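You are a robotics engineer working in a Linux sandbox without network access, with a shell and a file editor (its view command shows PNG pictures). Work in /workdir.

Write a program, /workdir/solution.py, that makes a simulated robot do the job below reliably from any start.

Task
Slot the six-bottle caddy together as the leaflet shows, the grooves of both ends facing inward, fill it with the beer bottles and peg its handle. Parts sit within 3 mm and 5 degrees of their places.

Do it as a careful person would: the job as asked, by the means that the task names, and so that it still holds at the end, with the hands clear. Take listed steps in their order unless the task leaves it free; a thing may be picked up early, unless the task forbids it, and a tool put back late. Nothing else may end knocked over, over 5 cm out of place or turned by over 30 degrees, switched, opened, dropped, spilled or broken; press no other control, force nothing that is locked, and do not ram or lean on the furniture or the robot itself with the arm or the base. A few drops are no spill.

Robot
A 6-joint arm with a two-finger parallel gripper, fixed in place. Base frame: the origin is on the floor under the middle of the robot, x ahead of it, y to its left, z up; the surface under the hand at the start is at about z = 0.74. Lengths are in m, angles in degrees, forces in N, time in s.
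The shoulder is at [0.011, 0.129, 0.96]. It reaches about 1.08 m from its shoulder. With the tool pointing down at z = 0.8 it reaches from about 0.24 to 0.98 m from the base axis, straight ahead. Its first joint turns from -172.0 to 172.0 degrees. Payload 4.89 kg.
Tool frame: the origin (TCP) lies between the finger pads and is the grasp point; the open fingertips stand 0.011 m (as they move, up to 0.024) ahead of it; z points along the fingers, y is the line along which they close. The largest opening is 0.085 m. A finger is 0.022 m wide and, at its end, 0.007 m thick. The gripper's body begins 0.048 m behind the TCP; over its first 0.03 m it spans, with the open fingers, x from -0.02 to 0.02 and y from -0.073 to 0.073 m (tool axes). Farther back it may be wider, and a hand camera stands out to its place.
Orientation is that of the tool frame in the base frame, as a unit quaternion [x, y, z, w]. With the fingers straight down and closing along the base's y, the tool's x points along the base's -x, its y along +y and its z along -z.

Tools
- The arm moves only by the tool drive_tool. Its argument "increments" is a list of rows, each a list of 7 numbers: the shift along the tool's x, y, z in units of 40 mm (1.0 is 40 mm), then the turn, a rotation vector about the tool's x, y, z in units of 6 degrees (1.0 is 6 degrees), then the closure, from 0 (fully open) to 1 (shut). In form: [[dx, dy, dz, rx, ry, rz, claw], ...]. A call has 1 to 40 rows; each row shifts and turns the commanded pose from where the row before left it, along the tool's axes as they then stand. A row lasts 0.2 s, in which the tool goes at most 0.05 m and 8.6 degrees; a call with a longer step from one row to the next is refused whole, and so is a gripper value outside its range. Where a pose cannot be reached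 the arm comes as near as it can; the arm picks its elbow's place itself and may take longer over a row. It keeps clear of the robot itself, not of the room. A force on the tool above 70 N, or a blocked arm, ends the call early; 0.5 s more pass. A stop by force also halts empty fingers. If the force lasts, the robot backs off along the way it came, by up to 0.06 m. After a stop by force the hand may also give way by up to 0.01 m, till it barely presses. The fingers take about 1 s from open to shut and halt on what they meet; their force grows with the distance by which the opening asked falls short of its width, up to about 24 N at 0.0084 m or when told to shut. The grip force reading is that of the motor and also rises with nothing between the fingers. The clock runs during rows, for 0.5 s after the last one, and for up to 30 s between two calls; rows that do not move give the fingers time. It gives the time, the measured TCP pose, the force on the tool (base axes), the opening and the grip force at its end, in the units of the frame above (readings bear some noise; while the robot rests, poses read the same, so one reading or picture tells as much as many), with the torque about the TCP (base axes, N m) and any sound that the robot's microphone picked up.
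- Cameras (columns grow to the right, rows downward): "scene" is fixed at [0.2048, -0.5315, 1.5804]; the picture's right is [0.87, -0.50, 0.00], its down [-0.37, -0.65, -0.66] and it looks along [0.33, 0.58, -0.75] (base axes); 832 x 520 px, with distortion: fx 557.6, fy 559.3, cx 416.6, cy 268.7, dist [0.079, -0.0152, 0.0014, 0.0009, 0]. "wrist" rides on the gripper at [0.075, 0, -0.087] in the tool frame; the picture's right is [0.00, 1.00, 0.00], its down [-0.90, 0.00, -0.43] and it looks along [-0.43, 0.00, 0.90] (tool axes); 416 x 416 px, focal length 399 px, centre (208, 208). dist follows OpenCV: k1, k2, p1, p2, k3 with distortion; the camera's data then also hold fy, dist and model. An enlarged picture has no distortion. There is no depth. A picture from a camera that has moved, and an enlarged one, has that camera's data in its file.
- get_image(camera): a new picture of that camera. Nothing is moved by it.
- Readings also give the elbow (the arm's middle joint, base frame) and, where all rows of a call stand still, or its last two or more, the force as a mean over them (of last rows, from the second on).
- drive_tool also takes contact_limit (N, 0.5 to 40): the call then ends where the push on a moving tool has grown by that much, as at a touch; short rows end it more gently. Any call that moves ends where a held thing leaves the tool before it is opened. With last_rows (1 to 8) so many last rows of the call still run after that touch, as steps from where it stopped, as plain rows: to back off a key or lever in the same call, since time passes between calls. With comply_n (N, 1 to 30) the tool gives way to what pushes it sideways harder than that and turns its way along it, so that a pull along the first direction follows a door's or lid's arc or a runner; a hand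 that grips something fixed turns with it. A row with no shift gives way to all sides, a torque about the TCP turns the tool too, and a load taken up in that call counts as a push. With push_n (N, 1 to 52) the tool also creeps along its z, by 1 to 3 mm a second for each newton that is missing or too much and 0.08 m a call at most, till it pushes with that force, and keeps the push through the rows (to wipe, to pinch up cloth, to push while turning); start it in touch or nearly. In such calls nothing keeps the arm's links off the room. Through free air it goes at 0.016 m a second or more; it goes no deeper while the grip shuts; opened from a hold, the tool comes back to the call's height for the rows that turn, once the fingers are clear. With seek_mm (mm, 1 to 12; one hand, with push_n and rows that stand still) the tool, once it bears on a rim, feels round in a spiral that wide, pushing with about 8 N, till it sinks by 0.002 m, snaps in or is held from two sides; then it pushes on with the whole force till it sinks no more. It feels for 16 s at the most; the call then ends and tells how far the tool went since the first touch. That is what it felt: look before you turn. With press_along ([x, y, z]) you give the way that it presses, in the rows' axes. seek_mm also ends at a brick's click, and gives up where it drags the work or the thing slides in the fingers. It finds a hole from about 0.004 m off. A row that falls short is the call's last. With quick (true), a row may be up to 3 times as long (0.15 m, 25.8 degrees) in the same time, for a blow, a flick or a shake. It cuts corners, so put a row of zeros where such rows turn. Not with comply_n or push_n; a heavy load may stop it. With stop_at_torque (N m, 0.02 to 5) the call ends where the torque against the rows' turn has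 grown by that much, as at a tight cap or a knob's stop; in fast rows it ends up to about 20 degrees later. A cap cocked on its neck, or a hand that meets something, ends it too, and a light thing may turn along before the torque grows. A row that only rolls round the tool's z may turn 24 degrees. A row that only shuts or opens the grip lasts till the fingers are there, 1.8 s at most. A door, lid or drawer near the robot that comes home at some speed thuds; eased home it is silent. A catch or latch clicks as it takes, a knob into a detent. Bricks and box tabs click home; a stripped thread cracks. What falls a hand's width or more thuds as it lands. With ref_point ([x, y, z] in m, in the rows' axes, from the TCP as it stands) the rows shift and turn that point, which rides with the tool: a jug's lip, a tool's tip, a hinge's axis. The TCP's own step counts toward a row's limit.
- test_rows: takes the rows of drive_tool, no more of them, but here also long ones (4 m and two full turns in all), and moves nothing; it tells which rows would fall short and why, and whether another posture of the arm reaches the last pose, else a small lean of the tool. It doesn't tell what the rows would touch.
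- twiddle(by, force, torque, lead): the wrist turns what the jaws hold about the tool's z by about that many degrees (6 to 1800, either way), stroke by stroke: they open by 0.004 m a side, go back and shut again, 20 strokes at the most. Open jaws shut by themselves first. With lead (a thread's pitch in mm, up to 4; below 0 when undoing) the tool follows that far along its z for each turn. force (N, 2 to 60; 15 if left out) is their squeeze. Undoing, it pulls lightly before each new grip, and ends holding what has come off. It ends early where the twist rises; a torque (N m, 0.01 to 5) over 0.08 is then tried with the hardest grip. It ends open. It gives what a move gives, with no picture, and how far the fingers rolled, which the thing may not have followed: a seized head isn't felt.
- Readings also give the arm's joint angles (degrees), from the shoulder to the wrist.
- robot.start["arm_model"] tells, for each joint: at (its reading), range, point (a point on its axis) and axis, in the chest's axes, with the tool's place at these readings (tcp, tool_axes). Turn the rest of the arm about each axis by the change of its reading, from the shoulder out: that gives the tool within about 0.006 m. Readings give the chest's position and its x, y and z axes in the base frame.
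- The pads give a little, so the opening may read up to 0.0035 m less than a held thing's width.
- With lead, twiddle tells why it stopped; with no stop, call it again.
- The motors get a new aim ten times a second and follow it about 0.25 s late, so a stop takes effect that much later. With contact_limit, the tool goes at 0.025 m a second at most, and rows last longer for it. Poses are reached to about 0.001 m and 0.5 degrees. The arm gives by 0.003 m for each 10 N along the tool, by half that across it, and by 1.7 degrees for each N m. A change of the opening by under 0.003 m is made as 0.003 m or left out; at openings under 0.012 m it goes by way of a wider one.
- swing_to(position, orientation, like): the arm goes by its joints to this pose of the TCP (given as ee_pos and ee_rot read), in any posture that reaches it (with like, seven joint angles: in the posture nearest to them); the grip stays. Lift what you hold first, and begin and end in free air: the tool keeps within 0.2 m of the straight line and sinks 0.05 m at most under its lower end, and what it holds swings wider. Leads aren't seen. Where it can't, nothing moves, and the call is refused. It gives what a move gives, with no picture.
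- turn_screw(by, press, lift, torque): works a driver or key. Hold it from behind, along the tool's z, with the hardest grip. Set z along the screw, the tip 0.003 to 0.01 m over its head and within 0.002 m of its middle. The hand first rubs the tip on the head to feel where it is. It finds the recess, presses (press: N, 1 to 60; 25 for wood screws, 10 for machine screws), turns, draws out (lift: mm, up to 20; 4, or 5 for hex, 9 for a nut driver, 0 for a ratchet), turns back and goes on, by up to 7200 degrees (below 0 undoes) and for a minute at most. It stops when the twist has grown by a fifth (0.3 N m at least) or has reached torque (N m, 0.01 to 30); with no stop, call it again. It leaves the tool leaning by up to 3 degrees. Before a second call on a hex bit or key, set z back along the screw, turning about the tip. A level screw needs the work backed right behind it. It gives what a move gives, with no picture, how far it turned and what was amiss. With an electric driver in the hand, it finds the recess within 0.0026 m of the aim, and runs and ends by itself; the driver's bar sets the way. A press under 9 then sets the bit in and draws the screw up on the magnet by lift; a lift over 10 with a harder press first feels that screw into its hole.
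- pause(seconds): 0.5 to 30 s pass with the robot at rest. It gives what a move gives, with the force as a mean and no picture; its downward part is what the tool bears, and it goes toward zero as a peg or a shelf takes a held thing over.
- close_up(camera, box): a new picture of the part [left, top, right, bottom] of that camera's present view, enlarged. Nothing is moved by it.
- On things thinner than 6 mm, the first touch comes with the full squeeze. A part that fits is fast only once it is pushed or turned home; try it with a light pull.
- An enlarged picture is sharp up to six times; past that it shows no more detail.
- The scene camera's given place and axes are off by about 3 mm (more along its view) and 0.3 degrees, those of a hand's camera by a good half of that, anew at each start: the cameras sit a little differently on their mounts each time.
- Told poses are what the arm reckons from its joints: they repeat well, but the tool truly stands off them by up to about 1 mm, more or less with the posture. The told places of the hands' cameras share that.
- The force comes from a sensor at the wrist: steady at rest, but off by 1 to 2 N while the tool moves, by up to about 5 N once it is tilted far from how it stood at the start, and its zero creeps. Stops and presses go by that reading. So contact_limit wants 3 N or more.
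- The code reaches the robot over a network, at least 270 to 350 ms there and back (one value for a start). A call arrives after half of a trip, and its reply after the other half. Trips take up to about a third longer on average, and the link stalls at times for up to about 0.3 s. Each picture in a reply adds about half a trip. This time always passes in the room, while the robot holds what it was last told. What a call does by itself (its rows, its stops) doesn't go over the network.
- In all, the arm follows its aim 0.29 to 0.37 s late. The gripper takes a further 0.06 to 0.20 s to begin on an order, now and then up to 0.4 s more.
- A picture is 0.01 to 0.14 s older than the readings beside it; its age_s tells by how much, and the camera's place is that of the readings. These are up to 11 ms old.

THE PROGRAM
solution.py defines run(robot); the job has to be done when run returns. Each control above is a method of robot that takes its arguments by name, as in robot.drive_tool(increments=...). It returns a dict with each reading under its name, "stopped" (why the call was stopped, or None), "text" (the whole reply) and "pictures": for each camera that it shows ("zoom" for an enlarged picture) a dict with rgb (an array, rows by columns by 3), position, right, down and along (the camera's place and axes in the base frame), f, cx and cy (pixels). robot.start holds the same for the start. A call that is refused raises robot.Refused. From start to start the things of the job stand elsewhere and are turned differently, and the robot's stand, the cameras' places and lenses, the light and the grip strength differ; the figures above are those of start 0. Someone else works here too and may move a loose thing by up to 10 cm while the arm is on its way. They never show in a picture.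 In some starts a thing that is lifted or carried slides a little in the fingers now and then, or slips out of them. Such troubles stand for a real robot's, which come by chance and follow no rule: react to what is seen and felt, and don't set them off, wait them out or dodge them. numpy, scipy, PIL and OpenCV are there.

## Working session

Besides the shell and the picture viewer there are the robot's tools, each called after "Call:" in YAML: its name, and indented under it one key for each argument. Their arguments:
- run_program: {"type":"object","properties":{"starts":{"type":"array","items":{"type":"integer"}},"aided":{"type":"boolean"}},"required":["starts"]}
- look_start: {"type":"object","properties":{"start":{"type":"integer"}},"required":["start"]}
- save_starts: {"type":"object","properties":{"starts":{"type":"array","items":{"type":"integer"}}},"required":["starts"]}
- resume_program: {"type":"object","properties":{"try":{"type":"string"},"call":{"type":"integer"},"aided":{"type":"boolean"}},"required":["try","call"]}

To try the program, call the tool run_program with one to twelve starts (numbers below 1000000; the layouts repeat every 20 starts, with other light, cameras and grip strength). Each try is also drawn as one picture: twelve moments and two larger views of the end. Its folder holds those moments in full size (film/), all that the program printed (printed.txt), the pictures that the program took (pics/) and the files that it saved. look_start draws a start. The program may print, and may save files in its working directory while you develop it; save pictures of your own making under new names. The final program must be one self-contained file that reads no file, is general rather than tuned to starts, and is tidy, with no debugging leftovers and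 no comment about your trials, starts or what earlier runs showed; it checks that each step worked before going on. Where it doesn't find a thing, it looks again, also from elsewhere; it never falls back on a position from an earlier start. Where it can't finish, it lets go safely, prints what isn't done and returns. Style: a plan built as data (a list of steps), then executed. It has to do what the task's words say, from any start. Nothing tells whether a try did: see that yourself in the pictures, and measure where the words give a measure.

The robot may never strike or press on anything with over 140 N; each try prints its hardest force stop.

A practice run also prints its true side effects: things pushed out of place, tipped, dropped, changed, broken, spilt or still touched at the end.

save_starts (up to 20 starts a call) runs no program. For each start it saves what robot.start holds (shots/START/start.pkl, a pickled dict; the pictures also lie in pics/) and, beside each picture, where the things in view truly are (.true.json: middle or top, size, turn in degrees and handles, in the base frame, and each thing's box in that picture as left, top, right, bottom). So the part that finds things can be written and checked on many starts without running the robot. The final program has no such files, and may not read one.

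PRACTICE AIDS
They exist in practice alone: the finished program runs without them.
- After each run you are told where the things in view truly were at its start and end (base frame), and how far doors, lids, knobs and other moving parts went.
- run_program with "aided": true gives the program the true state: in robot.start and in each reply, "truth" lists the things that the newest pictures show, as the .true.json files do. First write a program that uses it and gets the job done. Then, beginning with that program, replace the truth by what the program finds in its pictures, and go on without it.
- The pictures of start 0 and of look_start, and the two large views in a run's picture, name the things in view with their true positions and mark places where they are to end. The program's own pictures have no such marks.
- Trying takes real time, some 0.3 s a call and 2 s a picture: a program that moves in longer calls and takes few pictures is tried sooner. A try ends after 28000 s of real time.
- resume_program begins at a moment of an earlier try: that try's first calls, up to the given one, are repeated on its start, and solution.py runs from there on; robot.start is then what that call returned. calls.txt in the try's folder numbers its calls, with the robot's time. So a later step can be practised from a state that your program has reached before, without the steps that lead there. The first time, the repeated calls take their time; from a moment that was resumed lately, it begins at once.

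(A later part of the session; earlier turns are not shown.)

```bash
cd /workdir; cat src/g1*.py
```

```text
# ---------------------------------------------------------------- moving and seeing

class Trouble(Exception):
    """A step did not work out."""

    def __init__(self, text, thing=None):
        super().__init__(text)
        self.thing = thing


class Missing(Trouble):
    """A thing is not where it was last known to be."""


class Awkward(Trouble):
    """No grip on a part, as it lies, takes it to its place."""


# How far a fit may move a thing: three shifts and three turns.
AT_REST, ASKEW = (1.5, 1.5, 0.3, 0.1, 0.1, 0.5), (3, 3, 2, 3, 3, 3)
IN_HAND, SLID = (0.7, 0.8, 0.4, 0.2, 0.6, 0.2), (1.5, 0.8, 3, 0.2, 2, 0.2)
LEANING = (0.3, 0.3, 0.1, 0.1, 0.7, 0.2)
GROUP, SCENE = (1.5, 1.5, 0.7, 0.08, 0.08, 1), (1.5, 1.5, 1.5, 0.12, 0.12, 0.12)
SIDES = ((0, 0), (60, 0), (-60, 0), (0, -25), (120, 0), (-120, 0))


def vantage(target, distance, yaw, lean=0.0):
    """The tool pose that has the target a little above the middle of the hand camera's picture."""
    T = tool_pose([0, 0, 0], yaw, lean)
    camera = T @ MOUNT
    return shifted(T, target - unit(camera[:3, 2] - 0.15 * camera[:3, 1]) * distance - camera[:3, 3])


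class Site:
    """The arm, what it holds and what it knows of the table."""

    def __init__(self, robot):
        self.arm, self.room = Arm(robot), Room()
        self.floor, self.trays, self.rise = None, [], 0.0
        self.load, self.gripped, self.backdrop = None, None, None
        self.surveys, self.ends_lean = 0, False

    def members(self, base):
        return [thing for thing in self.room.things if thing.base is base]

    def built(self, *kinds):
        return [thing for thing in self.members(self.floor) if thing.kind in kinds or not kinds]

    def spare(self, kind):
        return [thing for thing in self.room.things if thing.kind is kind and thing.base is not self.floor]

    def group(self, base, *but):
        """The floor or a tray with the parts that are firm on it, as one shape, and everything else."""
        wobbly = (BOTTLES,) if base is self.floor else (ENDS, PEGS)
        firm = [base] + [thing for thing in self.members(base) if thing not in but and thing.kind not in wobbly]
        shape = assembly((thing.shape, inverse(base.pose) @ thing.pose) for thing in firm)
        return shape, self.room.bodies(*but, *firm)

    def move_group(self, base, T):
        change = T @ inverse(base.pose)
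        for thing in (base, *self.members(base)):
            thing.pose = change @ thing.pose

    def level(self, base):
        return (FLOOR_Z if base is self.floor else TRAY_Z) + self.rise

    def check(self, stopped):
        """Passes on why a move stopped, unless the part has gone from the fingers."""
        if self.load:
            part, hold = self.load
            part.pose = self.arm.pose @ hold
            if self.arm.width < part.kind.width / 2:
                self.load, self.backdrop = None, None
                raise Missing(f"the {part.kind.name} slipped out of the fingers", part)
        return stopped

    def go(self, goal):
        path = self.room.route(self.arm.pose, goal, self.arm.width, self.load)
        if path is None or self.load and self.load[0].base is self.floor:
            raise Trouble("no clear way for the hand")
        if self.check(self.arm.drive(path)):
            raise Trouble("the hand met something on its way")

    def shift(self, offset, step=10.0, **options):
        return self.check(self.arm.shift(offset, step, **options))

    def tour(self, goals, clearance=20):
        """Takes the hand to each of those poses that it can get to."""
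        for T in goals:
            if self.room.gaps([T], self.arm.width, self.load)[0] > clearance and \
                    self.room.route(self.arm.pose, T, self.arm.width, self.load):
                self.go(T)
                yield T

    def visit(self, target, distance, sides):
        return self.tour(vantage(target, distance, *side) for side in sides)

    def park(self):
        """Takes the hand up and out of the scene camera's way."""
        self.go(tool_pose([380, -np.sign(self.arm.scene["position"][1]) * 250, 1150]))

    def survey(self):
        """Finds the floor and both trays with what they hold; each new survey looks from elsewhere."""
        arm, self.room, self.trays = self.arm, Room(), []
        x, aside = 430 + 45 * (self.surveys % 4), 70 * (-1) ** self.surveys * (self.surveys > 0)
        self.surveys += 1
        stops = sorted((-280, 90, 460), reverse=bool(arm.pose[1, 3] > 90))
        views = [arm.look() for _ in self.tour(tool_pose([x, y + aside, 1190]) for y in stops)]

        def find(shape, z, turn, what):
            stances = [pose(z=z, yaw=a) for a in range(0, turn, 4)]
            for fit in spot(views, shape, stances, (400, 950), (-550, 700), 5):
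                if fit.support() > 0.3:
                    return fit.pose
            raise Trouble(f"{what} was not found")

        floor = find(FLOOR, FLOOR_Z, 180, "the caddy's floor")
        self.floor = self.room.add(FLOOR, floor @ pose(yaw=0 if floor[:3, 0] @ (floor[:3, 3] - BASE) > 0 else 180))
        self.room.add(LEAFLET, pose(*floor[:2, 3], TABLE_Z))
        for contents in (BOARD_TRAY, BOTTLE_TRAY):
            tray = self.room.add(TRAY, np.eye(4))
            for kind, seat in contents:
                self.room.add(kind.shape, seat, kind, (tray, seat), tray)
            self.move_group(tray, find(self.group(tray)[0], TRAY_Z, 360, "a tray"))
            self.trays.append(tray)
        self.calibrate()
        for view in views:
            view.camera = view.told @ arm.hand_fix
        for tray in self.trays:
            if not self.locate(tray, views, 12, (0,), 0.35):
                raise Trouble("a tray has moved")
        self.tell_slats(views)

    def tell_slats(self, views):
        """The two reddest slats are the red ones."""
        def redness(slat):
            points = apply(slat.pose, corners(np.linspace(-80, 80, 9), [0], 0))
            view = min(views, key=lambda v: np.linalg.norm(v.camera[:3, 3] - slat.pose[:3, 3]))
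            red, green, blue = np.median(view.sample(view.project(points)[None])[0], axis=0)
            return red / (green + blue)

        for slat in sorted(self.spare(MAPLE), key=redness)[-2:]:
            slat.kind = RED

    def calibrate(self):
        """Finds how both cameras truly sit, from the floor seen from several sides."""
        arm, floor = self.arm, self.floor.pose
        others = self.room.bodies(self.floor)
        sides = ((340, 0, -25), (430, 60, 18), (450, 100, 0), (220, 100, 0), (220, 0, 0), (220, -100, 0),
                 (450, -100, 0), (430, -60, 18))
        views = [arm.look(apply(floor, FLOOR.skin)) for _ in self.tour(vantage(floor[:3, 3], *side) for side in sides)]

        def seen_by(view):
            return lambda v: view.camera @ inverse(view.told @ motion(v[6:])) @ floor @ motion(v[:6])

        fit = adjust([(view, FLOOR, seen_by(view)) for view in views], others,
                     (5, 5, 0.3, 0.05, 0.05, 3, 2, 2, 2, 0.25, 0.25, 0.25), (11, *WIDE))
        if len(views) < 3 or min(map(fit.support, range(len(views)))) < 0.4:
            raise Trouble("the caddy's floor has moved")
        arm.hand_fix, floor = motion(fit.values[6:]), floor @ motion(fit.values[:6])
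        self.floor.pose, self.rise = floor, floor[2, 3] - FLOOR_Z
        self.park()
        arm.scene_fix = np.eye(4)
        view = arm.look_from_afar(apply(floor, FLOOR.skin * 1.2))
        guess, = search([view], FLOOR, [shifted(floor, -floor[:3, 3] * [1, 1, 0])], about(25, floor[0, 3]),
                        about(25, floor[1, 3]), 2, 1)
        fit = fit_pose([view], FLOOR, guess, (3, 3, 3, 0.2, 0.2, 0.3), others)
        if fit.support() < 0.3:
            raise Trouble("the caddy's floor has moved")
        arm.scene_fix = floor @ inverse(fit.pose)

    def views(self, *things):
        """A picture from the hand and one from afar that shows those things, framed like the backdrop if there is one."""
        near = self.arm.look()
        self.check(None)
        points = np.concatenate([apply(thing.pose, thing.shape.skin) for thing in things])
        return near, self.arm.look_from_afar(self.backdrop.subject if self.backdrop else points)

    def sight(self, base, *loose, broadside=False):
        """Measures a group, the loose (thing, sigmas) and the held part against each other with both cameras.

        Tells for each loose thing how well it was seen.
        """
        loose = list(loose) + ([(self.load[0], IN_HAND)] if self.load else [])
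        ends = [thing for thing in self.members(base) if thing.kind is ENDS]
        views = self.views(base, *ends, *(thing for thing, _ in loose))
        ends = ends if base is self.floor and self.ends_lean else []
        for end in ends:
            upright = base.pose @ end.seat
            found = likeliest(views, END, upright, (1, 1, 1, 0, 3, 0), (1, 1, 1, 0, 1, 0), self.room.bodies(end)).pose
            end.pose = upright @ motion(vector(inverse(upright) @ found) * [0, 0, 0, 0, 1, 0])
        loose = [(end, LEANING) for end in ends] + loose
        supports = self.match(base, loose, *views)
        if self.backdrop and self.new_hold(*views, broadside):
            supports = self.match(base, loose, *views)
        return supports[len(ends):]

    def match(self, base, loose, near, far):
        """The fit behind sight; it also sets the far view's camera right."""
        things = [thing for thing, _ in loose]
        shape, others = self.group(base, *things)
        origin = pose(*base.pose[:2, 3], self.level(base), heading(base.pose))
        starts = [origin] + [thing.pose for thing in things]
        pivots = [levelled(T) for T in starts]
        if self.load:
            starts[-1], pivots[-1] = self.arm.pose @ self.gripped, self.arm.pads()

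        def placer(k, pivot, start):
            return lambda v: about_frame(pivot, v[6 * k:6 * k + 6]) @ start

        def from_afar(place):
            return lambda v: about_frame(origin, v[:6]) @ place(v)

        shapes = [shape] + [thing.shape for thing in things]
        places = [placer(k, *pair) for k, pair in enumerate(zip(pivots, starts), 1)]
        fars = [far] * len(things) + [far.since(self.backdrop)]
        sightings = [sighting for shape, place, view in zip(shapes, places, fars)
                     for sighting in ((near, shape, place), (view, shape, from_afar(place)))]
        sigmas = np.concatenate([SCENE, GROUP, *(s for _, s in loose)])
        fit = adjust(sightings, others, sigmas, NEAR)
        if min(fit.support(0), fit.support(1)) < 0.75:
            wider = adjust(sightings, others, sigmas, (12, *WIDE))
            if (wider.agreed - fit.agreed)[:2].sum() > 0.15 * fit.shown[:2].sum() + 8:
                fit = wider
        if base is self.floor and fit.support(0) + fit.support(1) < 1.1:
            raise Missing("the caddy is not where it was", base)
        poses = [place(fit.values) for place in places]
        if fit.support(slice(2)) > 0.4:
            self.move_group(base, poses[0])
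        for thing, T in zip(things, poses[1:]):
            thing.pose = T
        if self.load:
            self.load = things[-1], inverse(self.arm.pose) @ poses[-1]
        far.camera = inverse(about_frame(origin, fit.values[:6])) @ far.camera
        return [fit.support(slice(2 * k, 2 * k + 2)) for k in range(1, len(shapes))]

    def new_hold(self, near, far, broadside):
        """Looks for a hold that fits the views better, as after a slide in the fingers; tells whether it took one."""
        part, pads = self.load[0], self.arm.pads()
        views, others = (near, far.since(self.backdrop)), self.room.bodies(part)
        now = fit_pose(views, part.shape, part.pose, IN_HAND, others, NEAR[-1:], pads)

        def gain(fit):
            """How many more edge points agree than it takes to be sure; the far view tells most."""
            needed = min(8 + 0.08 * now.shown[1], 3 * travel(part.shape, fit.pose, now.pose) - 7 if broadside else np.inf)
            near_gain = (fit.agreed - fit.shown - now.agreed + now.shown)[0]
            return fit.agreed[1] - now.agreed[1] + near_gain - max(needed, 0) if fit.support(1) > 0.5 else -1

        spans = (60 if broadside and not part.kind.is_round() else 4, 0, 20, 0, 20, 0)
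        best = max(scour(views, part.shape, part.pose, spans, SLID, others, pads), key=gain)
        if gain(best) > 0 or broadside:
            self.gripped = inverse(self.arm.pose) @ (best if gain(best) > 0 else now).pose
        return gain(best) > 0

    def locate(self, base, views, reach, turns, needed):
        """Moves a group to where the views show it, within reach of its last place; tells whether they do."""
        shape, others = self.group(base)
        stances = [pose(z=self.level(base), yaw=heading(base.pose) + turn) for turn in turns]
        for fit in spot(views, shape, stances, *(about(reach, v) for v in base.pose[:2, 3]), 4, others):
            if fit.support() > needed:
                self.move_group(base, fit.pose)
                return True
        return False

    def find_group(self, base):
        """Looks for the caddy or a tray round its last place, from one side after another."""
        for _ in self.visit(base.pose[:3, 3], 520, SIDES):
            views = [self.arm.look(), self.arm.look_from_afar(apply(base.pose, circle(300, 50, 8)))]
            if self.locate(base, views, 140, range(-44, 45, 4), 0.5):
                return

    def find_part(self, part):
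        """Looks for a part in its tray and where it was last, then round that place, and then round its tray."""
        (tray, seat), last = part.home, part.pose
        part.pose = tray.pose @ seat
        self.find_group(tray)
        for T in [tray.pose @ seat] + [last] * (part.base is not tray):
            if self.confirm(part, [T], (4, 4, 4, 8, 8, 0) if part.kind.is_round() else (70, 2, 35, 5, 22, 1), ASKEW):
                return
        ring = sorted(apply(tray.pose, circle(200, 0, 8)), key=lambda place: np.linalg.norm(place - last[:3, 3]))
        for sides, (x, y, _) in product((SIDES, SIDES[::-1]), [last[:3, 3], *ring]):
            for _ in islice(self.visit(np.array([x, y, TABLE_Z]), 400, sides), 1):
                for T in self.strays(part, self.arm.look(), x, y):
                    ways = [T] + [along(T, z=-40) @ motion([0, 0, 0, 180, 0, 0])] * int(part.kind is PEGS and T[2, 2] < 0.5)
                    if self.confirm(part, ways, (4, 4, 0, 0, 0, 8), FLAT):
                        return
        raise Trouble(f"the {part.kind.name} was not found again")

    def strays(self, part, view, x, y):
        """The poses round that place at which the view may show the part; pegs are told by their colour."""
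        others = self.room.bodies(part, *self.trays)
        stances = [shifted(T, UP * (z + self.rise)) for T in part.kind.rests() for z in (TABLE_Z, TRAY_Z)]

        def possible(T):
            points = apply(T, part.shape.skin)
            middle = points.mean(0, keepdims=True)
            on_tray = any(np.all(np.abs(apply(inverse(tray.pose), middle)[0, :2]) < (154, 144)) for tray in self.trays)
            rests = abs((TRAY_Z if on_tray else TABLE_Z) + self.rise - points[:, 2].min()) < 5
            return rests and not hidden(middle, view.camera[:3, 3], [*others, *view.blockers], 0)[0]

        if part.kind is PEGS:
            return spot_reddish(view, PEG, stances, possible)
        fits = spot([view], part.shape, stances, about(130, x), about(130, y), 2.5, others, 8)
        return (fit.pose for fit in fits if fit.support() > 0.5 and possible(fit.pose))

    def confirm(self, part, guesses, spans, sigmas):
        """Takes the best pose round the guesses as the part's if it holds from close by, from two sides."""
        points = apply(guesses[0], part.shape.skin)
        distance = 240 + np.ptp(points, axis=0).max() * 0.7
        views = [self.arm.look(points, 160) for _ in islice(self.visit(points.mean(0), distance, SIDES[1:]), 2)]
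        if len(views) < 2:
            return False
        others = self.room.bodies(part, *self.trays)
        fit = max((likeliest(views, part.shape, T, spans, sigmas, others) for T in guesses), key=Fit.merit)
        coloured = part.kind is not PEGS or all(overlap(v, reddish(v, distance), PEG, fit.pose) > 0.45 for v in views)
        log('  confirm', [v.n for v in views], vector(fit.pose), fit.agreed / (fit.shown + 3), np.array([overlap(v, reddish(v, distance), part.shape, fit.pose) for v in views]))
        if fit.support() > (0.55 if part.kind.is_round() else 0.68) and coloured:
            part.pose, part.base = fit.pose, None
        return part.pose is fit.pose
```

```bash
cd /workdir; head -c 29000 src/g2*.py
```

```text
# ---------------------------------------------------------------- fitting a part

DOWNWARD, FORWARD = np.array([0.0, 0.0, -1.0]), np.array([1.0, 0.0, 0.0])
STANDOFF, LEAD_IN, HOVER, FREE = 45.0, 14.0, 5.0, np.inf


class Guesses:
    """Where an opening may truly be, as shifts and turns of the seat, narrowed down by tries that missed."""

    def __init__(self, tips, way, play):
        rng = np.random.default_rng(0)
        scatter = rng.normal(size=(600, 4)) * rng.choice([0.45, 0.9], size=(600, 1))
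        scatter[0] = 0
        scale = np.where(np.isfinite(play), np.clip(np.array(play) / 0.55, 1, 3), 0)
        self.tips, self.play = tips, play
        self.offsets = np.column_stack([scatter[:, :3] * scale, scatter[:, 3:] * 0.2 * way])
        self.places = np.array([apply(motion(v), tips) for v in self.offsets])
        self.weights = np.ones(len(scatter))

    def fits(self, place, tips=slice(None)):
        return np.all(np.abs(self.places - place)[:, tips] < self.play, axis=(1, 2))

    def best(self):
        if np.all(self.weights == 1):
            return np.eye(4)
        return motion(self.offsets[np.argmax([self.weights @ self.fits(place) for place in self.places])])

    def missed(self, T, blamed):
        place = apply(T, self.tips)
        self.weights = self.weights * np.where(self.fits(place), 0.2, np.where(self.fits(place, blamed), 0.4, 0.99))


class Fitting:
    """Brings the held part along a straight way to its seat on a base; left is how far it still has to go."""

    def __init__(self, site, base, seat, way, start=None):
        self.site, self.arm, self.base, self.seat, self.way = site, site.arm, base, seat, way
        self.part, self.felt = site.load[0], np.eye(4)
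        self.start = self.left() if start is None else start

    def goal(self, left=0.0):
        return along(self.base.pose @ self.seat @ self.felt, *(-self.way * left))

    def direction(self):
        return self.goal()[:3, :3] @ self.way

    def miss(self, left=0.0):
        """Where each leading corner of the part is from its place, in the seat's axes."""
        tips = self.part.kind.tips
        return apply(inverse(self.goal(left)) @ self.arm.pose @ self.site.load[1], tips) - tips

    def left(self):
        return -self.miss().mean(0) @ self.way

    def sight(self):
        self.site.sight(self.site.floor, *([] if self.base is self.site.floor else [(self.base, AT_REST)]))

    def back_out(self, left):
        if self.left() < left - 1:
            self.site.shift(self.direction() * (self.left() - left), 3)

    def align(self, left, play):
        """Brings the part in line with its seat, that far short of it.

        The arm leaves out small steps and lands a little off its aim, anew each time. So each
        correction goes by way of a larger step, and later ones only nudge the aim.
        """
        arm, tips, shifts, turns = self.arm, self.part.kind.tips, 0, 0
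        for attempt in range(12):
            allowed = np.clip(0.35 * np.array(play), 0.18, 1.0) * (1.3 + 0.1 * attempt)
            miss, place = self.miss(left), arm.pose @ self.site.load[1]
            tilt = vector(inverse(self.goal()) @ place)[3:]
            twisted = np.abs(tilt).max() > 0.45 or np.any(np.abs(miss - miss.mean(0)) > 0.8 * allowed)
            if not twisted and np.all(np.abs(miss) <= allowed):
                return
            turns += twisted
            change = -np.r_[miss.mean(0) / (1 + shifts), tilt * twisted / np.clip(turns, 1, 3)]
            shifts = min(shifts + 1, 2) if np.linalg.norm(miss.mean(0)) < 2 else 0
            pivot = self.goal()
            pivot[:3, 3] = apply(place, tips).mean(0)
            detour = np.r_[1.3 * (self.way == 0) - 2 * self.way, self.way * twisted]
            tool, aside = (about_frame(pivot, change + extra) @ arm.pose for extra in (0, detour))
            self.site.check(arm.drive(between(arm.pose, aside, 4, 1.5) + [aside, tool, tool]))
            if twisted:
                arm.look(apply(place, tips))

    def feel(self, level, give):
        """Steps past an edge that is met that far from the seat; gives the corners that bear on it, if any."""
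        arm, direction = self.arm, self.direction()
        force, torque = arm.force, arm.torque
        for left in np.arange(level - 3, max(level - 10 - give, 0), -6):
            self.site.shift(direction * max(1.5, self.left() - left), 5)
            twist = (arm.torque - torque) @ arm.pose[:3, 1] * (len(self.part.kind.tips) > 1)
            if (force - arm.force) @ direction > 2.5 or abs(twist) > 0.1:
                levers = apply(self.part.pose, self.part.kind.tips) - arm.pose[:3, 3]
                blamed = np.flatnonzero(np.cross(direction, levers) @ arm.pose[:3, 1] * twist > 0)
                return list(blamed if len(blamed) else range(len(levers)))
        return []

    def thread(self, level, play, give=0):
        """Gets the part past an edge that it meets that far from its seat and that leaves it this play."""
        guesses = Guesses(self.part.kind.tips, self.way, play)
        if self.left() > level + LEAD_IN + 3:
            self.advance(level + HOVER, slack=12)
            if self.left() > level + HOVER + 2.5:
                lower = shifted(self.part.pose, self.direction() * (self.left() - level))
                self.site.gripped = inverse(self.arm.pose) @ lower
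                self.site.shift(self.direction() * -HOVER, 3)
        for _ in range(9):
            self.sight()
            self.felt = guesses.best()
            self.align(level + HOVER, play)
            tried = inverse(self.base.pose @ self.seat) @ self.part.pose
            blamed = self.feel(level, give)
            if not blamed:
                return
            guesses.missed(tried, blamed)
            self.back_out(level + HOVER)
        raise Trouble(f"the {self.part.kind.name} does not go in")

    def advance(self, left, past=0.0, limit=4.0, slack=3.0):
        """Moves the part straight on till it is that far from its seat, or up to past farther till it meets something.

        After a light touch it goes on as long as it gets farther; it may end short by the slack.
        """
        before = np.inf
        while left + 2.5 < self.left() < before - 1.5 or past and before == np.inf:
            start, before, slow = self.arm.pose, self.left(), max(left, 3)
            marks = np.r_[np.linspace(before, slow, int(max(before - slow, 0) / 4) + 2)[1:],
                          np.arange(slow - 1.5, left - past - 0.1, -1.5)]
            path = [shifted(start, self.direction() * (before - mark)) for mark in marks if mark < before]
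            self.site.check(self.arm.drive(path, contact_limit=limit))
        if self.left() > left + slack:
            raise Trouble(f"the {self.part.kind.name} caught on its way")


def withdrawn(T, way, left):
    """The pose from which a part still has that far to go to T: straight down, or along its own way."""
    return shifted(T, -left * (way if way is DOWNWARD else T[:3, :3] @ way))


def centred(hold, planned):
    """The hold once the pads have centred the part and turned it parallel to them."""
    change = vector(hold @ inverse(planned))
    return motion(change * [1, 0, 1, 0, 1, 0]) @ planned


class Job(Site):
    """The kinds of step that the plan is made of."""

    fitting = None

    def stances(self, part, poses, grip, way, lefts, clearance=0.8):
        """Those poses of a part at which the hand fits, and along the way that leads to them; the roomiest first."""
        kind, found = part.kind, []
        for T in poses:
            tools = [withdrawn(T, way, left) @ grip for left in np.linspace(*lefts, 6)]
            if skeleton(tools[0]) is not None:
                coming = [along(tools[0], z=-share * STANDOFF) for share in (0, 0.5, 1)]
                gap = min(self.room.gaps(coming, kind.opening, but=[part], most=8).min(),
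                          self.room.gaps(tools, kind.width, but=[part], most=8).min())
                if gap > clearance:
                    found.append((abs(roll(tools[0])) / 60 - gap, T))
        return [T for _, T in sorted(found, key=first)]

    def choose(self, kind, grips, seats, way, lefts):
        """A part of that kind, put in the pose to think of it in, and a grip for which every move is possible."""
        parts = [part for part in self.spare(kind) if part.base is None] or self.spare(kind)
        parts.sort(key=lambda part: -np.linalg.norm(part.pose[:2, 3]))
        for clearance, grip, part in product((0.8, -1), grips, parts):
            starts = self.stances(part, kind.turned(part.pose), grip, DOWNWARD, (0, kind.lift), clearance)[:2]
            ends = self.stances(part, seats, grip, way, lefts, clearance)[:2] if starts else ()
            for start, end in product(starts, ends):
                if self.room.route(shifted(start @ grip, UP * kind.lift), withdrawn(end, way, lefts[1]) @ grip,
                                   kind.width, (part, inverse(grip))):
                    part.pose = start
                    return part, grip
        raise Awkward(f"no way to bring the {kind.name} to its place", parts[0])

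    def take(self, part, grip, sigmas=FLAT):
        """Looks at the part from close by and shuts the fingers on it."""
        arm, kind = self.arm, part.kind

        def look():
            fit = fit_pose([arm.look()], kind.shape, part.pose, sigmas, self.room.bodies(part, *self.trays))
            if fit.support() < 0.5:
                raise Missing(f"the {kind.name} is not where it was", part)
            part.pose = fit.pose

        if abs(arm.width - kind.opening) > 3:
            arm.grip(kind.opening)
        self.go(along(part.pose @ grip, z=-STANDOFF))
        if part.base in self.trays:
            self.sight(part.base)
        look()
        if arm.move(part.pose @ grip, 5, contact_limit=6) and arm.move(part.pose @ grip, 3, contact_limit=6):
            raise Missing(f"the fingers met something at the {kind.name}", part)
        look()
        arm.grip(0)
        if abs(arm.width - kind.width) > 3.5:
            raise Missing(f"the fingers missed the {kind.name}", part)
        self.gripped = centred(inverse(arm.pose) @ part.pose, inverse(grip))
        self.load = part, self.gripped

    def pick(self, part, grip):
        """Takes a part and draws it out of its tray."""
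        self.take(part, grip)
        part.base = None
        self.shift((part.pose[:3, 2] if part.pose[2, 2] > 0.9 else UP) * part.kind.lift, 4)

    def let_go(self):
        part, self.load, self.fitting, self.backdrop = self.load[0], None, None, None
        self.arm.grip(part.kind.opening)
        self.arm.move(along(self.arm.pose, z=-STANDOFF), 8)

    def show(self, hover):
        """Holds the part up over that tool pose, turned broadside to the scene camera, and measures the hold.

        A picture of that place without the part, the backdrop, later tells the part's edges from all others.
        """
        (part, hold), eye = self.load, np.array(self.arm.scene["position"]) * 1000
        caddy = np.concatenate([apply(thing.pose, thing.shape.skin) for thing in (self.floor, *self.built())])
        rise = max(caddy[:, 2].max() + 20 - apply(hover @ hold, part.shape.skin)[:, 2].min(), 10)
        tool = raised(hover, hover[2, 3] + rise)
        middle = pose(*apply(tool @ hold, part.shape.skin).mean(0))
        poses = {turn: about_frame(middle, [0, 0, 0, 0, 0, turn]) @ tool for turn in range(-80, 81, 20)}
        if not self.backdrop:
            sweep = [apply(T @ hold, part.shape.skin) for T in (hover, *poses.values())]
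            self.backdrop = self.arm.look_from_afar(np.concatenate([caddy, *sweep]))

        def worth(turn):
            T = poses[turn]
            seen = 1 - hidden(apply(T @ hold, part.shape.skin), eye, robot_bodies(T, self.arm.width), 0).mean()
            facing = 1 if part.kind.is_round() else abs(T[:3, 1] @ unit((eye - middle[:3, 3]) * [1, 1, 0]))
            return seen * min(facing, 0.75) - abs(turn) / 600

        if next(self.tour((poses[turn] for turn in sorted(poses, key=worth, reverse=True)), 5), None) is not None:
            self.sight(self.floor, broadside=True)

    def bring(self, kind, base, seats, way, lefts):
        """Takes a part, unless one is held, and brings it to where its way into one of the seats begins."""
        if not self.load:
            self.pick(*self.choose(kind, kind.grips, [base.pose @ seat for seat in seats], way, lefts))
        part, hold = self.load
        ends = self.stances(part, [base.pose @ seat for seat in seats], inverse(hold), way, lefts, -6)
        if not ends:
            raise Trouble(f"no room for the hand at the place of the {kind.name}")
        fitting = Fitting(self, base, inverse(base.pose) @ ends[0], way, lefts[1])
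        self.show(fitting.goal(fitting.start) @ inverse(hold))
        self.go(fitting.goal(fitting.start) @ inverse(self.load[1]))
        self.fitting = fitting
        return fitting

    def lower(self, kind, base, seats, gates):
        """Lowers a part of that kind to one of the seats, past the gates: (distance from the seat, play) pairs."""
        fitting = self.bring(kind, base, seats, DOWNWARD, (0, gates[0][0] + LEAD_IN))
        for gate in gates:
            fitting.thread(*gate)
        fitting.advance(0, 8, kind.push, np.clip(gates[-1][0] / 2, 4, 10))
        part, seat = fitting.part, base.pose @ fitting.seat
        self.let_go()
        part.pose = seat @ pose(*(inverse(seat) @ part.pose)[:2, 3])
        part.base, part.seat = self.floor, inverse(self.floor.pose) @ seat
        self.make_sure(part)

    def make_sure(self, part):
        """Checks that a part that was let go sits in its place."""
        seen = self.sight(self.floor, (part, AT_REST))[0] > 0.4 or self.confirm(part, [part.pose], AT_REST, AT_REST)
        miss = vector(inverse(self.floor.pose @ part.seat) @ part.pose)
        log('  placed', miss, 'floor', vector(self.floor.pose))
        good = seen and np.linalg.norm(miss[:3]) < 3 and np.linalg.norm(miss[3:]) < 5
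        part.base = self.floor if good else None
        if not good:
            text = f"the {part.kind.name} does not sit in its place"
            raise Trouble(text) if seen else Missing(text, part)

    def place(self, kind, seat, gates):
        self.lower(kind, self.floor, kind.turned(seat), gates)

    def holes(self, handle):
        """Where the holes of both ends are along the handle, the rear one first."""
        return np.sort([apply(inverse(handle.pose) @ end.pose, [0, 0, HOLE_Z])[0] for end in self.built(ENDS)])

    def push_handle(self, fitting, weights):
        """Pushes on till that mean of the holes is at the handle's middle; the ends lean along with the handle."""
        for _ in range(4):
            fitting.sight()
            short = self.holes(fitting.part) @ weights
            log('  holes', self.holes(fitting.part), 'left', fitting.left(), [vector(inverse(self.floor.pose @ e.seat) @ e.pose) for e in self.built(ENDS)])
            if short < 0.8:
                return
            self.shift(fitting.direction() * short, 3, contact_limit=4)

    def start_handle(self, gate):
        """Pushes the handle through one end until it balances there."""
        seats = HANDLES.turned(pose(z=HOLE_Z + HANDLE_HEIGHT / 2))
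        fitting = self.bring(HANDLES, self.floor, seats, FORWARD, (END_X, gate[0] + LEAD_IN))
        fitting.thread(*gate)
        fitting.advance(END_X, limit=5)
        self.ends_lean = True
        self.push_handle(fitting, (1, 0))
        self.let_go()
        fitting.part.base, fitting.part.seat = self.floor, fitting.seat

    def finish_handle(self, gate):
        """Takes the handle between the ends and pushes it on through the other one."""
        handle, = self.built(HANDLES)
        if not self.load:
            start = along(self.floor.pose @ handle.seat, x=-END_X)
            handle.pose = likeliest(self.views(self.floor, handle), HANDLE, start, (16, 1, 1, 0, 9, 1),
                                    (2, 0.7, 0.7, 0.5, 1, 1), self.room.bodies(handle),
                                    along(start, z=-HANDLE_HEIGHT / 2)).pose
            self.sight(self.floor, (handle, (1, 0.5, 0.5, 0.5, 1, 1)))
            log('  holes', self.holes(handle), vector(inverse(self.floor.pose @ handle.seat) @ handle.pose), [vector(inverse(self.floor.pose @ e.seat) @ e.pose) for e in self.built(ENDS)])
            left = -(inverse(self.floor.pose @ handle.seat) @ handle.pose)[0, 3]
            fitting = [grip for grip in SECOND_HOLDS
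                       if self.stances(handle, [self.floor.pose @ handle.seat], grip, FORWARD, (0, left))
                       and self.stances(handle, [handle.pose], grip, DOWNWARD, (0, 0))]
            if not fitting:
                raise Trouble("no room for the hand on the handle")
            self.take(handle, fitting[0], (2, 0.5, 0.3, 0, 0.3, 0.5))
        fitting = self.fitting = Fitting(self, self.floor, handle.seat, FORWARD)
        fitting.sight()
        fitting.align(fitting.left(), (FREE, 1.5, 1.5))
        fitting.thread(*gate)
        fitting.advance(12)
        self.shift(DOWNWARD * 2.5, 3)
        fitting.advance(0)
        self.push_handle(fitting, (0.5, 0.5))
        self.shift(fitting.direction() * fitting.left(), 3)
        fitting.sight()
        log('  holes', self.holes(fitting.part), 'left', fitting.left(), [vector(inverse(self.floor.pose @ e.seat) @ e.pose) for e in self.built(ENDS)])
        self.let_go()
        self.sight(self.floor, (handle, (2, 0.5, 0.5, 0.2, 0.2, 0.2)))
        log('  holes', self.holes(handle), vector(inverse(self.floor.pose @ handle.seat) @ handle.pose), [vector(inverse(self.floor.pose @ e.seat) @ e.pose) for e in self.built(ENDS)])

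    def peg(self, outward, gate):
        """Sets a peg in the handle's hole at the far or the near end."""
        handle, = self.built(HANDLES)
        side = np.sign(handle.pose[:3, 0] @ self.floor.pose[:3, 0]) * outward
        seats = [pose(side * PEG_X, 0, 28, 90 * (1 + side) + yaw) for yaw in range(-75, 76, 25)]
        self.lower(PEGS, handle, seats, [gate])

    def lay_out(self, peg):
        """Lays a peg that lies awkwardly on the free middle of its tray, with its head away from the robot."""
        middle = apply(peg.home[0].pose, [-1, 80, 7.5])
        rests = [T for yaw in (0, 40, -40, 80, -80) for T in PEGS.turned(pose(*middle, yaw) @ LYING @ pose(z=20))]
        self.pick(*self.choose(PEGS, SIDE_HOLDS, rests, DOWNWARD, (0, LEAD_IN)))
        hold = self.load[1]
        for rest in self.stances(peg, rests, inverse(hold), DOWNWARD, (0, LEAD_IN), -6)[:1]:
            self.go(shifted(rest, UP * LEAD_IN) @ inverse(hold))
        self.shift(DOWNWARD * (LEAD_IN + 1), 2, contact_limit=4)
        self.let_go()

    def recover(self, trouble):
        """Gets clear, back along the way in, and looks for what went missing."""
        arm, fitting, self.fitting = self.arm, self.fitting, None
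        if self.load and fitting:
            fitting.back_out(fitting.start)
        elif not self.load:
            arm.grip(max(arm.width + 12, 30) if arm.asked == 0 else arm.asked)
            if self.room.gaps([arm.pose], arm.width)[0] < 10:
                arm.move(along(arm.pose, z=-STANDOFF), 5, contact_limit=10)
        if isinstance(trouble, Missing) and trouble.thing is self.floor:
            self.find_group(self.floor)
        elif isinstance(trouble, Missing) and trouble.thing.base is not self.floor:
            self.find_part(trouble.thing)
        elif isinstance(trouble, Awkward) and trouble.thing.kind is PEGS:
            self.lay_out(trouble.thing)

    def withdraw(self):
        """Sets down what is still held, where it came from, and takes the hand clear."""
        if self.load and self.load[0].base is None:
            part, hold = self.load
            tray, seat = part.home
            for _ in self.tour((along(T, z=part.kind.lift + 10) @ inverse(hold) for T in part.kind.turned(tray.pose @ seat)), 0):
                self.shift(DOWNWARD * (part.kind.lift + 12), 2, contact_limit=4)
                break
            else:
                return
        if self.load:
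            self.let_go()
        self.park()
```

```bash
cd /workdir; tail -c +29001 src/g2*.py; cat src/h_*.py
```

```text
# ---------------------------------------------------------------- the plan

# The leaflet stands behind the caddy and leans back; this wedge, placed by the caddy's floor, holds it.
LEAFLET = Shape().solid([(x, y, z) for y in about(230) for x, z in ((145, 0), (400, 0), (210, 250), (400, 250))])


def slats(kind, layer):
    return [(kind.name, Job.place, kind, pose(0, y, 28 * layer), [(SHOULDER - 28 * (layer - 1), (0.9, 0.55, FREE))])
            for y in about(GROOVE_Y)]


PLAN = [
    ("find the parts", Job.survey),
    *[("end", Job.place, ENDS, pose(x, 0, 0, yaw), [(TENON, (0.55, 0.9, FREE))]) for x, yaw in ((END_X, 180), (-END_X, 0))],
    *slats(MAPLE, 1), *slats(RED, 2), *slats(MAPLE, 3),
    ("long divider", Job.place, LONG, pose(0, 0, 60), [(END_TOP + 6, (3, FREE, FREE)), (6, (0.7, 0.5, FREE))]),
    *[("short divider", Job.place, SHORT, pose(x, 0, 60, 90), [(84, (1.1, FREE, FREE)), (30, (0.75, 0.75, FREE))])
      for x in about(NOTCH_X)],
    *[("bottle", Job.place, BOTTLES, pose(x, y, 166), [(165, (3, 3, FREE)), (84, (2.5, 2.5, FREE)), (3, (1, 1, FREE))])
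      for x in (2 * NOTCH_X, 0, -2 * NOTCH_X) for y in about(NOTCH_X)],
    ("handle, first end", Job.start_handle, (END_X + 6 + HANDLE_HALF, (FREE, 0.7, 0.8), 8)),
    ("handle, second end", Job.finish_handle, (HANDLE_HALF - END_X + 6, (FREE, 0.7, 0.8), 8)),
    *[("peg", Job.peg, outward, (15.5, (0.55, 0.55, FREE))) for outward in (1, -1)],
]


def carry_out(job, action, arguments):
    """Tries a step a few times; gives what stood in its way, if it can't be done."""
    trouble = None
    for _ in range(7):
        try:
            if trouble:
                job.recover(trouble)
            return action(job, *arguments)
        except (Trouble, job.arm.robot.Refused) as new:
            trouble = new
    return trouble


def run(robot):
    job = Job(robot)
    for done, (_, action, *arguments) in enumerate(PLAN):
        trouble = carry_out(job, action, arguments)
        if trouble:
            print(f"Stopped: {trouble}. Not done: {', '.join(name for name, *_ in PLAN[done:])}.")
            break
    else:
        print("The caddy is built, filled and pegged.")
    try:
        job.recover(None)
        job.withdraw()
    except (Trouble, robot.Refused) as trouble:
        print(f"The hand could not withdraw: {trouble}.")
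```

```bash
cd /workdir; cat dev/debug.py dev/build.sh dev/seg.sh dev/sum.sh dev/show.py dev/lib.py; ls runs/031_start61 | head -30; ls dev
```

```text
# ---- development wrapper
import pickle,sys,os,time,traceback,io
np.set_printoptions(precision=2,suppress=True,linewidth=200)
LOG=open('log.txt','w'); ORDER=open('order.txt','w'); FITS=open('fits.pkl','wb'); TRUTH=open('truth.pkl','wb')
def log(*a): print(*a,file=LOG,flush=True)
class Proxy:
    def __init__(s,r,n=0): s.r=r; s.n=n; s.start=r.start
    def __getattr__(s,k):
        f=getattr(s.r,k)
        if k=='Refused': return f
        def g(**kw):
            s.n+=1; out=f(**kw)
            for p in (out.get('pictures') or {}).values(): p['n']=s.n; ORDER.write(f'{s.n}\n'); ORDER.flush()
            if out.get('pictures') and out.get('truth'): pickle.dump((s.n,JOB[0].arm.pose if JOB else None,out['truth']),TRUTH); TRUTH.flush()
            if k=='drive_tool':
                rows=np.array(kw['increments']); o={a:b for a,b in kw.items() if a!='increments'}
                snd={a:b for a,b in out.items() if a not in KNOWN}
                log(f"   d{s.n} t{out['time']:.0f} r{len(rows)}",np.round(np.array(out['ee_pos'])*1000,1),'F',np.array(out['contact_force']),'M',np.array(out['wrist_torque'])+np.cross(Rotation.from_quat(out['ee_rot']).as_matrix()[:,2]*.142,out['contact_force']),'w%.1f'%(out['width']*1000),o or '',(out['stopped'] or '')[:60],snd or '',EXTRA(out))
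            return out
        return g
KNOWN={'stopped','text','time','ee_pos','ee_rot','contact_force','wrist_torque','width','grip_force','joint angles','elbow','chest position','chest axes','pictures','truth','mean force',"joints allow a turn about the tool's z of"}
EXTRA=lambda out:''
_print=print
_vinit=View.__init__
def vinit(s,p): _vinit(s,p); s.n=p.get('n',0)
View.__init__=vinit
_adjust=adjust
def adjust(sightings,bl,sigmas,reaches):
    t=time.time(); f=_adjust(sightings,bl,sigmas,reaches)
    recs=[]
    for v,sh,pl in sightings:
        a=visible_edges(v,sh,pl(f.values),[*bl,*[(s,at(f.values)) for w,s,at in sightings if w.rgb is v.rgb and at is not pl]]); recs.append((v.n,a[1].astype('f4')))
    inner=any(f.name in ('new_hold','scour') for f in traceback.extract_stack(limit=7))
    if not inner: pickle.dump(recs,FITS); FITS.flush()
    if len(reaches) and not QUIET and not inner and sys._getframe(2).f_code.co_name not in ('<genexpr>',) and sys._getframe(3).f_code.co_name not in ('<genexpr>','spot','slid'): log('  fit',sorted({v.n for v,*_ in sightings}),*[f.values[i:i+6] for i in range(6*(len(f.values)>12 or len(sightings)==2),len(f.values),6)],'sup',(f.agreed/(f.shown+3)),f.shown.astype(int),'%.1fs'%(time.time()-t))
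    return f
QUIET=False
def trace(cls,name,after):
    f=getattr(cls,name)
    def g(s,*a,**k):
        r=f(s,*a,**k); after(s,r,*a,**k); return r
    setattr(cls,name,g)
trace(Fitting,'feel',lambda s,r,level,*a:log('  feel',[int(i) for i in r],'level %.1f left %.1f'%(level,s.left()),'miss',s.miss().ravel(),'felt',vector(s.felt)))
trace(Fitting,'align',lambda s,r,left,*a:log('  align',s.arm.robot.n,s.miss(left).ravel()))
trace(Fitting,'advance',lambda s,r,left,*a,**k:log('  advance %.1f -> %.1f'%(left,s.left())))
trace(Job,'choose',lambda s,r,kind,grips,*a:log('  choose',r[0].pose[:3,3],'grip',[i for i,g in enumerate(grips) if g is r[1]],'roll',round(roll(r[0].pose@r[1]))))
NAMED={k:v for k,v in list(globals().items()) if isinstance(v,(Shape,Kind))}
def save(job,i,extra=None):
    nm={id(v):k for k,v in NAMED.items()}
    class P(pickle.Pickler):
        def persistent_id(s,o):
            if id(o) in nm: return nm[id(o)]
            if isinstance(o,Proxy): return 'robot'
            if isinstance(o,type) and o.__name__ in ('Job','Arm','Room','Thing','Shape','View','Fitting'): return o.__name__
    P(open(f'state{i}.pkl' if extra is None else f'{i}.pkl','wb')).dump((job,job.arm.robot.n if extra is None else extra))
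View.__getstate__=lambda s:{k:v for k,v in s.__dict__.items() if k not in ('tone','layers')}
def _setstate(s,d): s.__dict__.update(d); s.tone=cv2.GaussianBlur(np.sqrt(s.rgb.astype(np.float32)+8),(0,0),0.7); s.layers=[s.tone]
View.__setstate__=_setstate
_match=Site.match
def match(s,*a):
    save(s,f'match{a[2].n}',a); return _match(s,*a)
Site.match=match
JOB=[]
def restore(path,robot):
    class U(pickle.Unpickler):
        def persistent_load(s,k): return robot if k=='robot' else globals()[k]
    job,robot.n=U(open(path,'rb')).load(); job.__dict__.setdefault('backdrop',None); return job
_recover=Job.recover
def recover(s,e):
    if e:
        r=s.arm.robot; log('TROUBLE',r.n,repr(e)); print(STEP[0],r.n,e); save(s,f'trouble{r.n}',STEP[0])
        r.get_image(camera='wrist'); r.get_image(camera='scene')
    _recover(s,e)
Job.recover=recover
trace(Site,'new_hold',lambda s,r,n,f,b:r and log('  SLID' if travel(s.load[0].shape,s.gripped,s.load[1])>2.5 else '  rehold',n.n,'show'*b,vector(inverse(pose(z=14))@s.gripped@inverse(s.load[1])@pose(z=14))[[0,2,4]]))
STEP=[0]
def run(robot):
    robot=Proxy(robot); first=0
    if RESUME: job=restore(f'/workdir/runs/{RESUME[0]}/state{RESUME[1]}.pkl',robot); first=RESUME[1]
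    else: job=Job(robot)
    t0=time.time(); JOB.append(job)
    try:
        for i,(name,action,*args) in list(enumerate(PLAN))[first:LAST]:
            STEP[0]=i; save(job,i); log(f'STEP {i} {name} call {robot.n} real {time.time()-t0:.0f} cpu {time.process_time():.0f}')
            e=carry_out(job,action,args)
            if e: log('GAVE UP',repr(e)); print('gave up',i,e); break
        else: save(job,i+1); print('done')
        log(f'END call {robot.n} real {time.time()-t0:.0f} cpu {time.process_time():.0f}')
        job.recover(None); job.withdraw(); robot.get_image(camera='scene')
    except Exception as e:
        log('FAILED',traceback.format_exc()); print('step',STEP,repr(e))
#!/bin/bash
# usage: build.sh [last step] [run folder, step to resume]
cd /workdir; cat src/[a-h]*.py dev/debug.py $EXTRA > solution.py
echo "LAST=${1:-99}" >> solution.py
if [ -n "$2" ]; then echo "RESUME=('$2',$3)" >> solution.py; grep -E "^(STEP $3 |END)" runs/$2/log.txt | head -1; else echo "RESUME=None" >> solution.py; fi
python3 -m py_compile solution.py
#!/bin/bash
# usage: seg.sh run n0 n1 [width]: compact log between two calls
awk -v a=$2 -v b=$3 '/^   d[0-9]+/{n=substr($1,2)+0} n>=a&&n<=b' /workdir/runs/$1*/log.txt | sed -E "s/^   d/d/; s/ t[0-9]+ / /; s/\{'contact_limit': ([0-9.]+)\}/<\1>/; s/stopped in row ([0-9]+): the force.*/STOP\1/; s/\[ +/[/g; s/ +\]/]/g; s/ +/ /g" | cut -c1-${4:-130}
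#!/bin/bash
# usage: sum.sh prefix: one block per run
for d in /workdir/runs/$1*; do echo "== $(basename $d) $(grep -E '^(END)' $d/log.txt) taps $(grep -c 'feel \[[0-9]' $d/log.txt)"; awk '/^STEP/{s=$2} /^TROUBLE|^GAVE|^FAILED|SLID/{print "  " s, $0}' $d/log.txt | cut -c1-110 | head -${2:-8}; done
# usage: show.py run n [n ...]: pictures with the last fit that used them
import sys,pickle,glob,cv2,numpy as np
run=glob.glob(f'/workdir/runs/{sys.argv[1]}*')[0]; want=[int(a) for a in sys.argv[2:]]
f=open(run+'/fits.pkl','rb'); last={}
while True:
    try: recs=pickle.load(f)
    except Exception: break
    for n in {n for n,_ in recs}: last[n]=[p for m,p in recs if m==n]
order=[int(l) for l in open(run+'/order.txt')]; files=dict(zip(order[::-1],sorted(glob.glob(run+'/pics/*.png'),key=lambda f:int(f.split('/')[-1].split('_')[0]))[::-1]))
ims=[]; k=1.5 if len(want)<=4 else 1
for n in want:
    im=cv2.imread(files[n]); im=cv2.resize(im,None,fx=k,fy=k,interpolation=cv2.INTER_CUBIC)
    for P,c in zip(last.get(n,[]),[(0,255,0),(255,255,0),(255,0,255)]*9):
        for p in P: cv2.circle(im,(int((p[0]*k-.5)*16),int((p[1]*k-.5)*16)),12,c,-1,cv2.LINE_AA,4)
    cv2.putText(im,str(n),(4,16),0,.5,(0,255,255)); s=416*k/im.shape[0] if im.shape[0]==im.shape[1] else 416*k*1.3/im.shape[1]; im=cv2.resize(im,None,fx=s,fy=s,interpolation=cv2.INTER_AREA); cv=np.zeros((int(416*k)+1,int(416*k*1.3)+2,3),np.uint8); cv[:im.shape[0],:im.shape[1]]=im; ims.append(cv)
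c=2 if len(want)<=4 else 3
c=min(c,len(ims))
while len(ims)%c: ims.append(np.zeros_like(ims[0]))
cv2.imwrite('/workdir/view/p.png',np.vstack([np.hstack(ims[i:i+c]) for i in range(0,len(ims),c)]))
import glob,pickle,sys,time,json
exec(''.join(open(f).read() for f in sorted(glob.glob('/workdir/src/[a-h]*.py'))))
np.set_printoptions(precision=2,suppress=True,linewidth=170)
def toolpose(r):
    T=np.eye(4); T[:3,:3]=Rotation.from_quat(r['ee_rot']).as_matrix(); T[:3,3]=np.array(r['ee_pos'])*1000; return T
def draw(view,bodies,k=2,blockers=()):
    im=cv2.resize(view.rgb,None,fx=k,fy=k,interpolation=cv2.INTER_CUBIC)
    for shape,T in bodies:
        px=visible_edges(view,shape,T,list(blockers))[1]
        for p in px: cv2.circle(im,(int((p[0]*k-.5)*16),int((p[1]*k-.5)*16)),12,(0,255,0),-1,cv2.LINE_AA,4)
    return im
def write(n,im): cv2.imwrite('/workdir/view/'+n+'.png',np.ascontiguousarray(im[...,::-1]))
def grid(ims,c):
    ims=list(ims)
    while len(ims)%c: ims.append(np.zeros_like(ims[0]))
    return np.vstack([np.hstack(ims[i:i+c]) for i in range(0,len(ims),c)])
def _setstate(s,d): s.__dict__.update(d); s.tone=cv2.GaussianBlur(np.sqrt(s.rgb.astype(np.float32)+8),(0,0),0.7); s.layers=[s.tone]
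View.__setstate__=_setstate
def load(path):
    class U(pickle.Unpickler):
        def persistent_load(s,k): return None if k=='robot' else globals()[k]
    return U(open(path,'rb')).load()
def pictures(run):
    R=glob.glob(f'/workdir/runs/{run}*')[0]
    order=[int(l) for l in open(R+'/order.txt')]
    return dict(zip(order[::-1],sorted(glob.glob(R+'/pics/*.png'),key=lambda f:int(f.split('/')[-1].split('_')[0]))[::-1]))
def getview(path,fix=None):
    d=json.load(open(path[:-4]+'.json')); d['rgb']=cv2.imread(path)[...,::-1].copy(); v=View(d)
    if fix is not None: v.camera=v.told@fix
    return v
calls.txt
film
film.png
fits.pkl
log.txt
match109.pkl
match119.pkl
match122.pkl
match130.pkl
match134.pkl
match143.pkl
match146.pkl
match160.pkl
match163.pkl
match172.pkl
match175.pkl
match196.pkl
match199.pkl
match208.pkl
match211.pkl
match231.pkl
match234.pkl
match243.pkl
match246.pkl
match255.pkl
match258.pkl
match267.pkl
match27.pkl
match270.pkl
match282.pkl
base.py
build.sh
cal1.py
cal2.py
crop.py
debug.py
dims.py
feas.py
holds.py
holdtest.py
holdview.py
hv.py
lean.py
leans.py
lib.py
rematch.py
seg.sh
show.py
slides.py
slidetest.py
sum.sh
t1.py
t2.py
t3.py
t4.py
t5.py
t6.py
tb.py
tcommon.py
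tips.py
truth.py
util.py
```

```bash
cd /workdir; head -c 3500 runs/031_start61/printed.txt
```

```text
2 60 the end is not where it was
2 103 the end was not found again
20 790 the peg does not go in
done
```

```bash
cd /workdir; head -40 runs/031_start61/log.txt | cut -c1-220; python3 dev/show.py 031_start61 2 4 6 ; cat runs/031_start61/order.txt | head -20 | tr '\n' ' '
```

```text
STEP 0 find the parts call 0 real 0 cpu 0
   d1 t3 r13 [ 430.7  460.6 1188.2] F [ 0.2 -0.1  0.6] M [0.02 0.   0.02] w85.3    
   d3 t9 r19 [ 431.9   90.3 1189.1] F [-0.5  0.1  0.2] M [0.01 0.01 0.03] w85.3    
   d5 t14 r17 [ 431.5 -280.2 1187.6] F [0.  0.3 0.6] M [-0.01  0.01  0.  ] w85.3    
  fit [2, 4, 6] [-0.19 -0.53  0.13  0.    0.    0.4 ] sup [0.69 0.63 0.  ] [ 82 188   0] 0.0s
  fit [2, 4, 6] [-0.35 -2.09  0.06  0.    0.   -0.14] sup [0.56 0.34 0.  ] [479  56   0] 0.1s
  fit [2, 4, 6] [-1.94 -0.49 -0.14  0.    0.   -0.6 ] sup [0.   0.7  0.56] [  0 205 159] 0.1s
   d7 t26 r20 [ 691.4   70.7 1051.3] F [0.5 0.2 0.3] M [ 0.05 -0.    0.02] w85.3    
   d9 t29 r10 [ 773.8  143.6 1099.7] F [-0.5  0.4  0.1] M [-0.01  0.01  0.01] w85.3    
   d11 t33 r12 [762.8 208.  879.2] F [0.  0.2 0.2] M [-0.   -0.    0.01] w85.3    
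   d13 t40 r30 [775.5 198.2 879.3] F [-0.4  0.2  0.5] M [0.01 0.03 0.01] w85.3    
   d15 t48 r30 [763.  187.7 879.7] F [-0.1  0.1  0.6] M [ 0.   -0.01  0.  ] w85.3    
   d17 t52 r12 [ 773.6  253.7 1100.5] F [-0.3 -0.2  0. ] M [0.02 0.   0.02] w85.3    
   d19 t55 r10 [ 691.3  326.6 1049. ] F [ 0.4  0.3 -0.3] M [0.02 0.02 0.03] w85.3    
  fit [8, 10, 12, 14, 16, 18, 20] [-0.13 -0.62  0.41  0.01  0.01  0.11] [-1.22  0.72  4.49 -0.04 -0.04 -0.09] sup [0.9  0.96 0.99 0.99 0.99 0.99 0.99] [408 452 325 377 344 422 418] 0.5s
   d21 t65 r40 [ 410.7 -240.6 1149.9] F [ 0.5  0.4 -0.1] M [-0.    0.01  0.03] w85.3    
   d22 t67 r3 [ 383.3 -251.4 1150.3] F [-0.1  0.6  0.1] M [ 0.03 -0.01  0.01] w85.3    
  fit [23] [ 0.55  4.23  3.71 -0.02 -0.   -0.  ] sup [0.98] [776] 0.4s
  fit [2, 4, 6] [ 0.63 -0.18  0.12  0.    0.    0.03] sup [0.59 0.3  0.  ] [437  62   0] 0.3s
  fit [2, 4, 6] [1.41 0.35 0.17 0.   0.   0.15] sup [0.   0.64 0.61] [  0 208 166] 0.4s
STEP 1 end call 23 real 58 cpu 10
  choose [ 782.68 -236.56  760.71] grip [0] roll 151
   d24 t71 r1 [ 383.4 -251.4 1150.3] F [0.3 0.4 0. ] M [ 0.02 -0.    0.02] w33.5    
   d25 t80 r40 [ 783.3 -235.7 1069.9] F [0.4 0.4 0.2] M [0.02 0.   0.02] w33.5    
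   d26 t82 r6 [ 783.7 -234.9  988.1] F [0.4 0.4 0.4] M [-0.01  0.03  0.03] w33.5    
  fit [27, 28] [-0.21  1.63  0.63 -0.02 -0.03 -0.48] sup [0.36 0.55] [ 69 686] 0.4s
  fit [27, 28] [-0.18  1.67  0.64 -0.02 -0.03 -0.5 ] sup [0.34 0.55] [ 69 686] 0.5s
  fit [29] [ 0.01  0.02 -0.01  0.    0.   -0.17] sup [0.85] [122] 0.1s
   d30 t87 r9 [ 781.9 -235.8  945.4] F [-0.2 -0.1  0.7] M [-0.    0.01  0.02] w33.5 {'contact_limit': 6}   
  fit [31] [-0.08  0.38  0.04  0.    0.    0.25] sup [0.87] [120] 0.0s
   d32 t89 r1 [ 781.8 -235.8  945.6] F [-0.3  0.   0.9] M [-0.01  0.02  0.04] w12.1    
   d33 t92 r7 [ 781.8 -236.4  971.4] F [-0.2  0.4 -1.3] M [-0.    0.01  0.01] w12.1    
   d35 t101 r40 [864.  213.8 983.4] F [-0.2  0.1 -1.2] M [-0.02 -0.01  0.03] w12.1    
  fit [36, 37] [ 0.39  0.2   0.16 -0.   -0.    0.02] [ 0.57  0.08 -0.15 -0.04  0.03 -0.03] sup [0.96 0.99 0.94 0.94] [255 448  83 342] 0.2s
   d38 t108 r16 [866.7 212.  971.9] F [ 0.   0.1 -1.4] M [-0.02  0.02  0.01] w12.1    
  fit [39, 40] [-0.23  0.16  0.13 -0.   -0.    0.02] [ 0.14 -0.06 -0.17  0.01 -0.03 -0.01] sup [0.97 0.99 0.95 0.94] [148 462  82 310] 0.2s
   d41 t111 r5 [866.7 211.7 963.7] F [-0.2  0.2 -1.5] M [-0.    0.02  0.02] w12.1    
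  align 41 [0.09 0.34 0.55 0.09 0.33 0.27]
   d42 t113 r2 [866.8 211.8 954.9] F [-0.4  0.4 -1. ] M [0.12 0.05 0.01] w12.1    
  feel [0] level 15.0 left 11.6 miss [ 0.26 -0.39 11.89  0.   -0.39 11.33] felt [0. 0. 0. 0. 0. 0.]
2 4 6 8 10 12 14 16 18 20 23 27 28 29 31 34 36 37 39 40 
```

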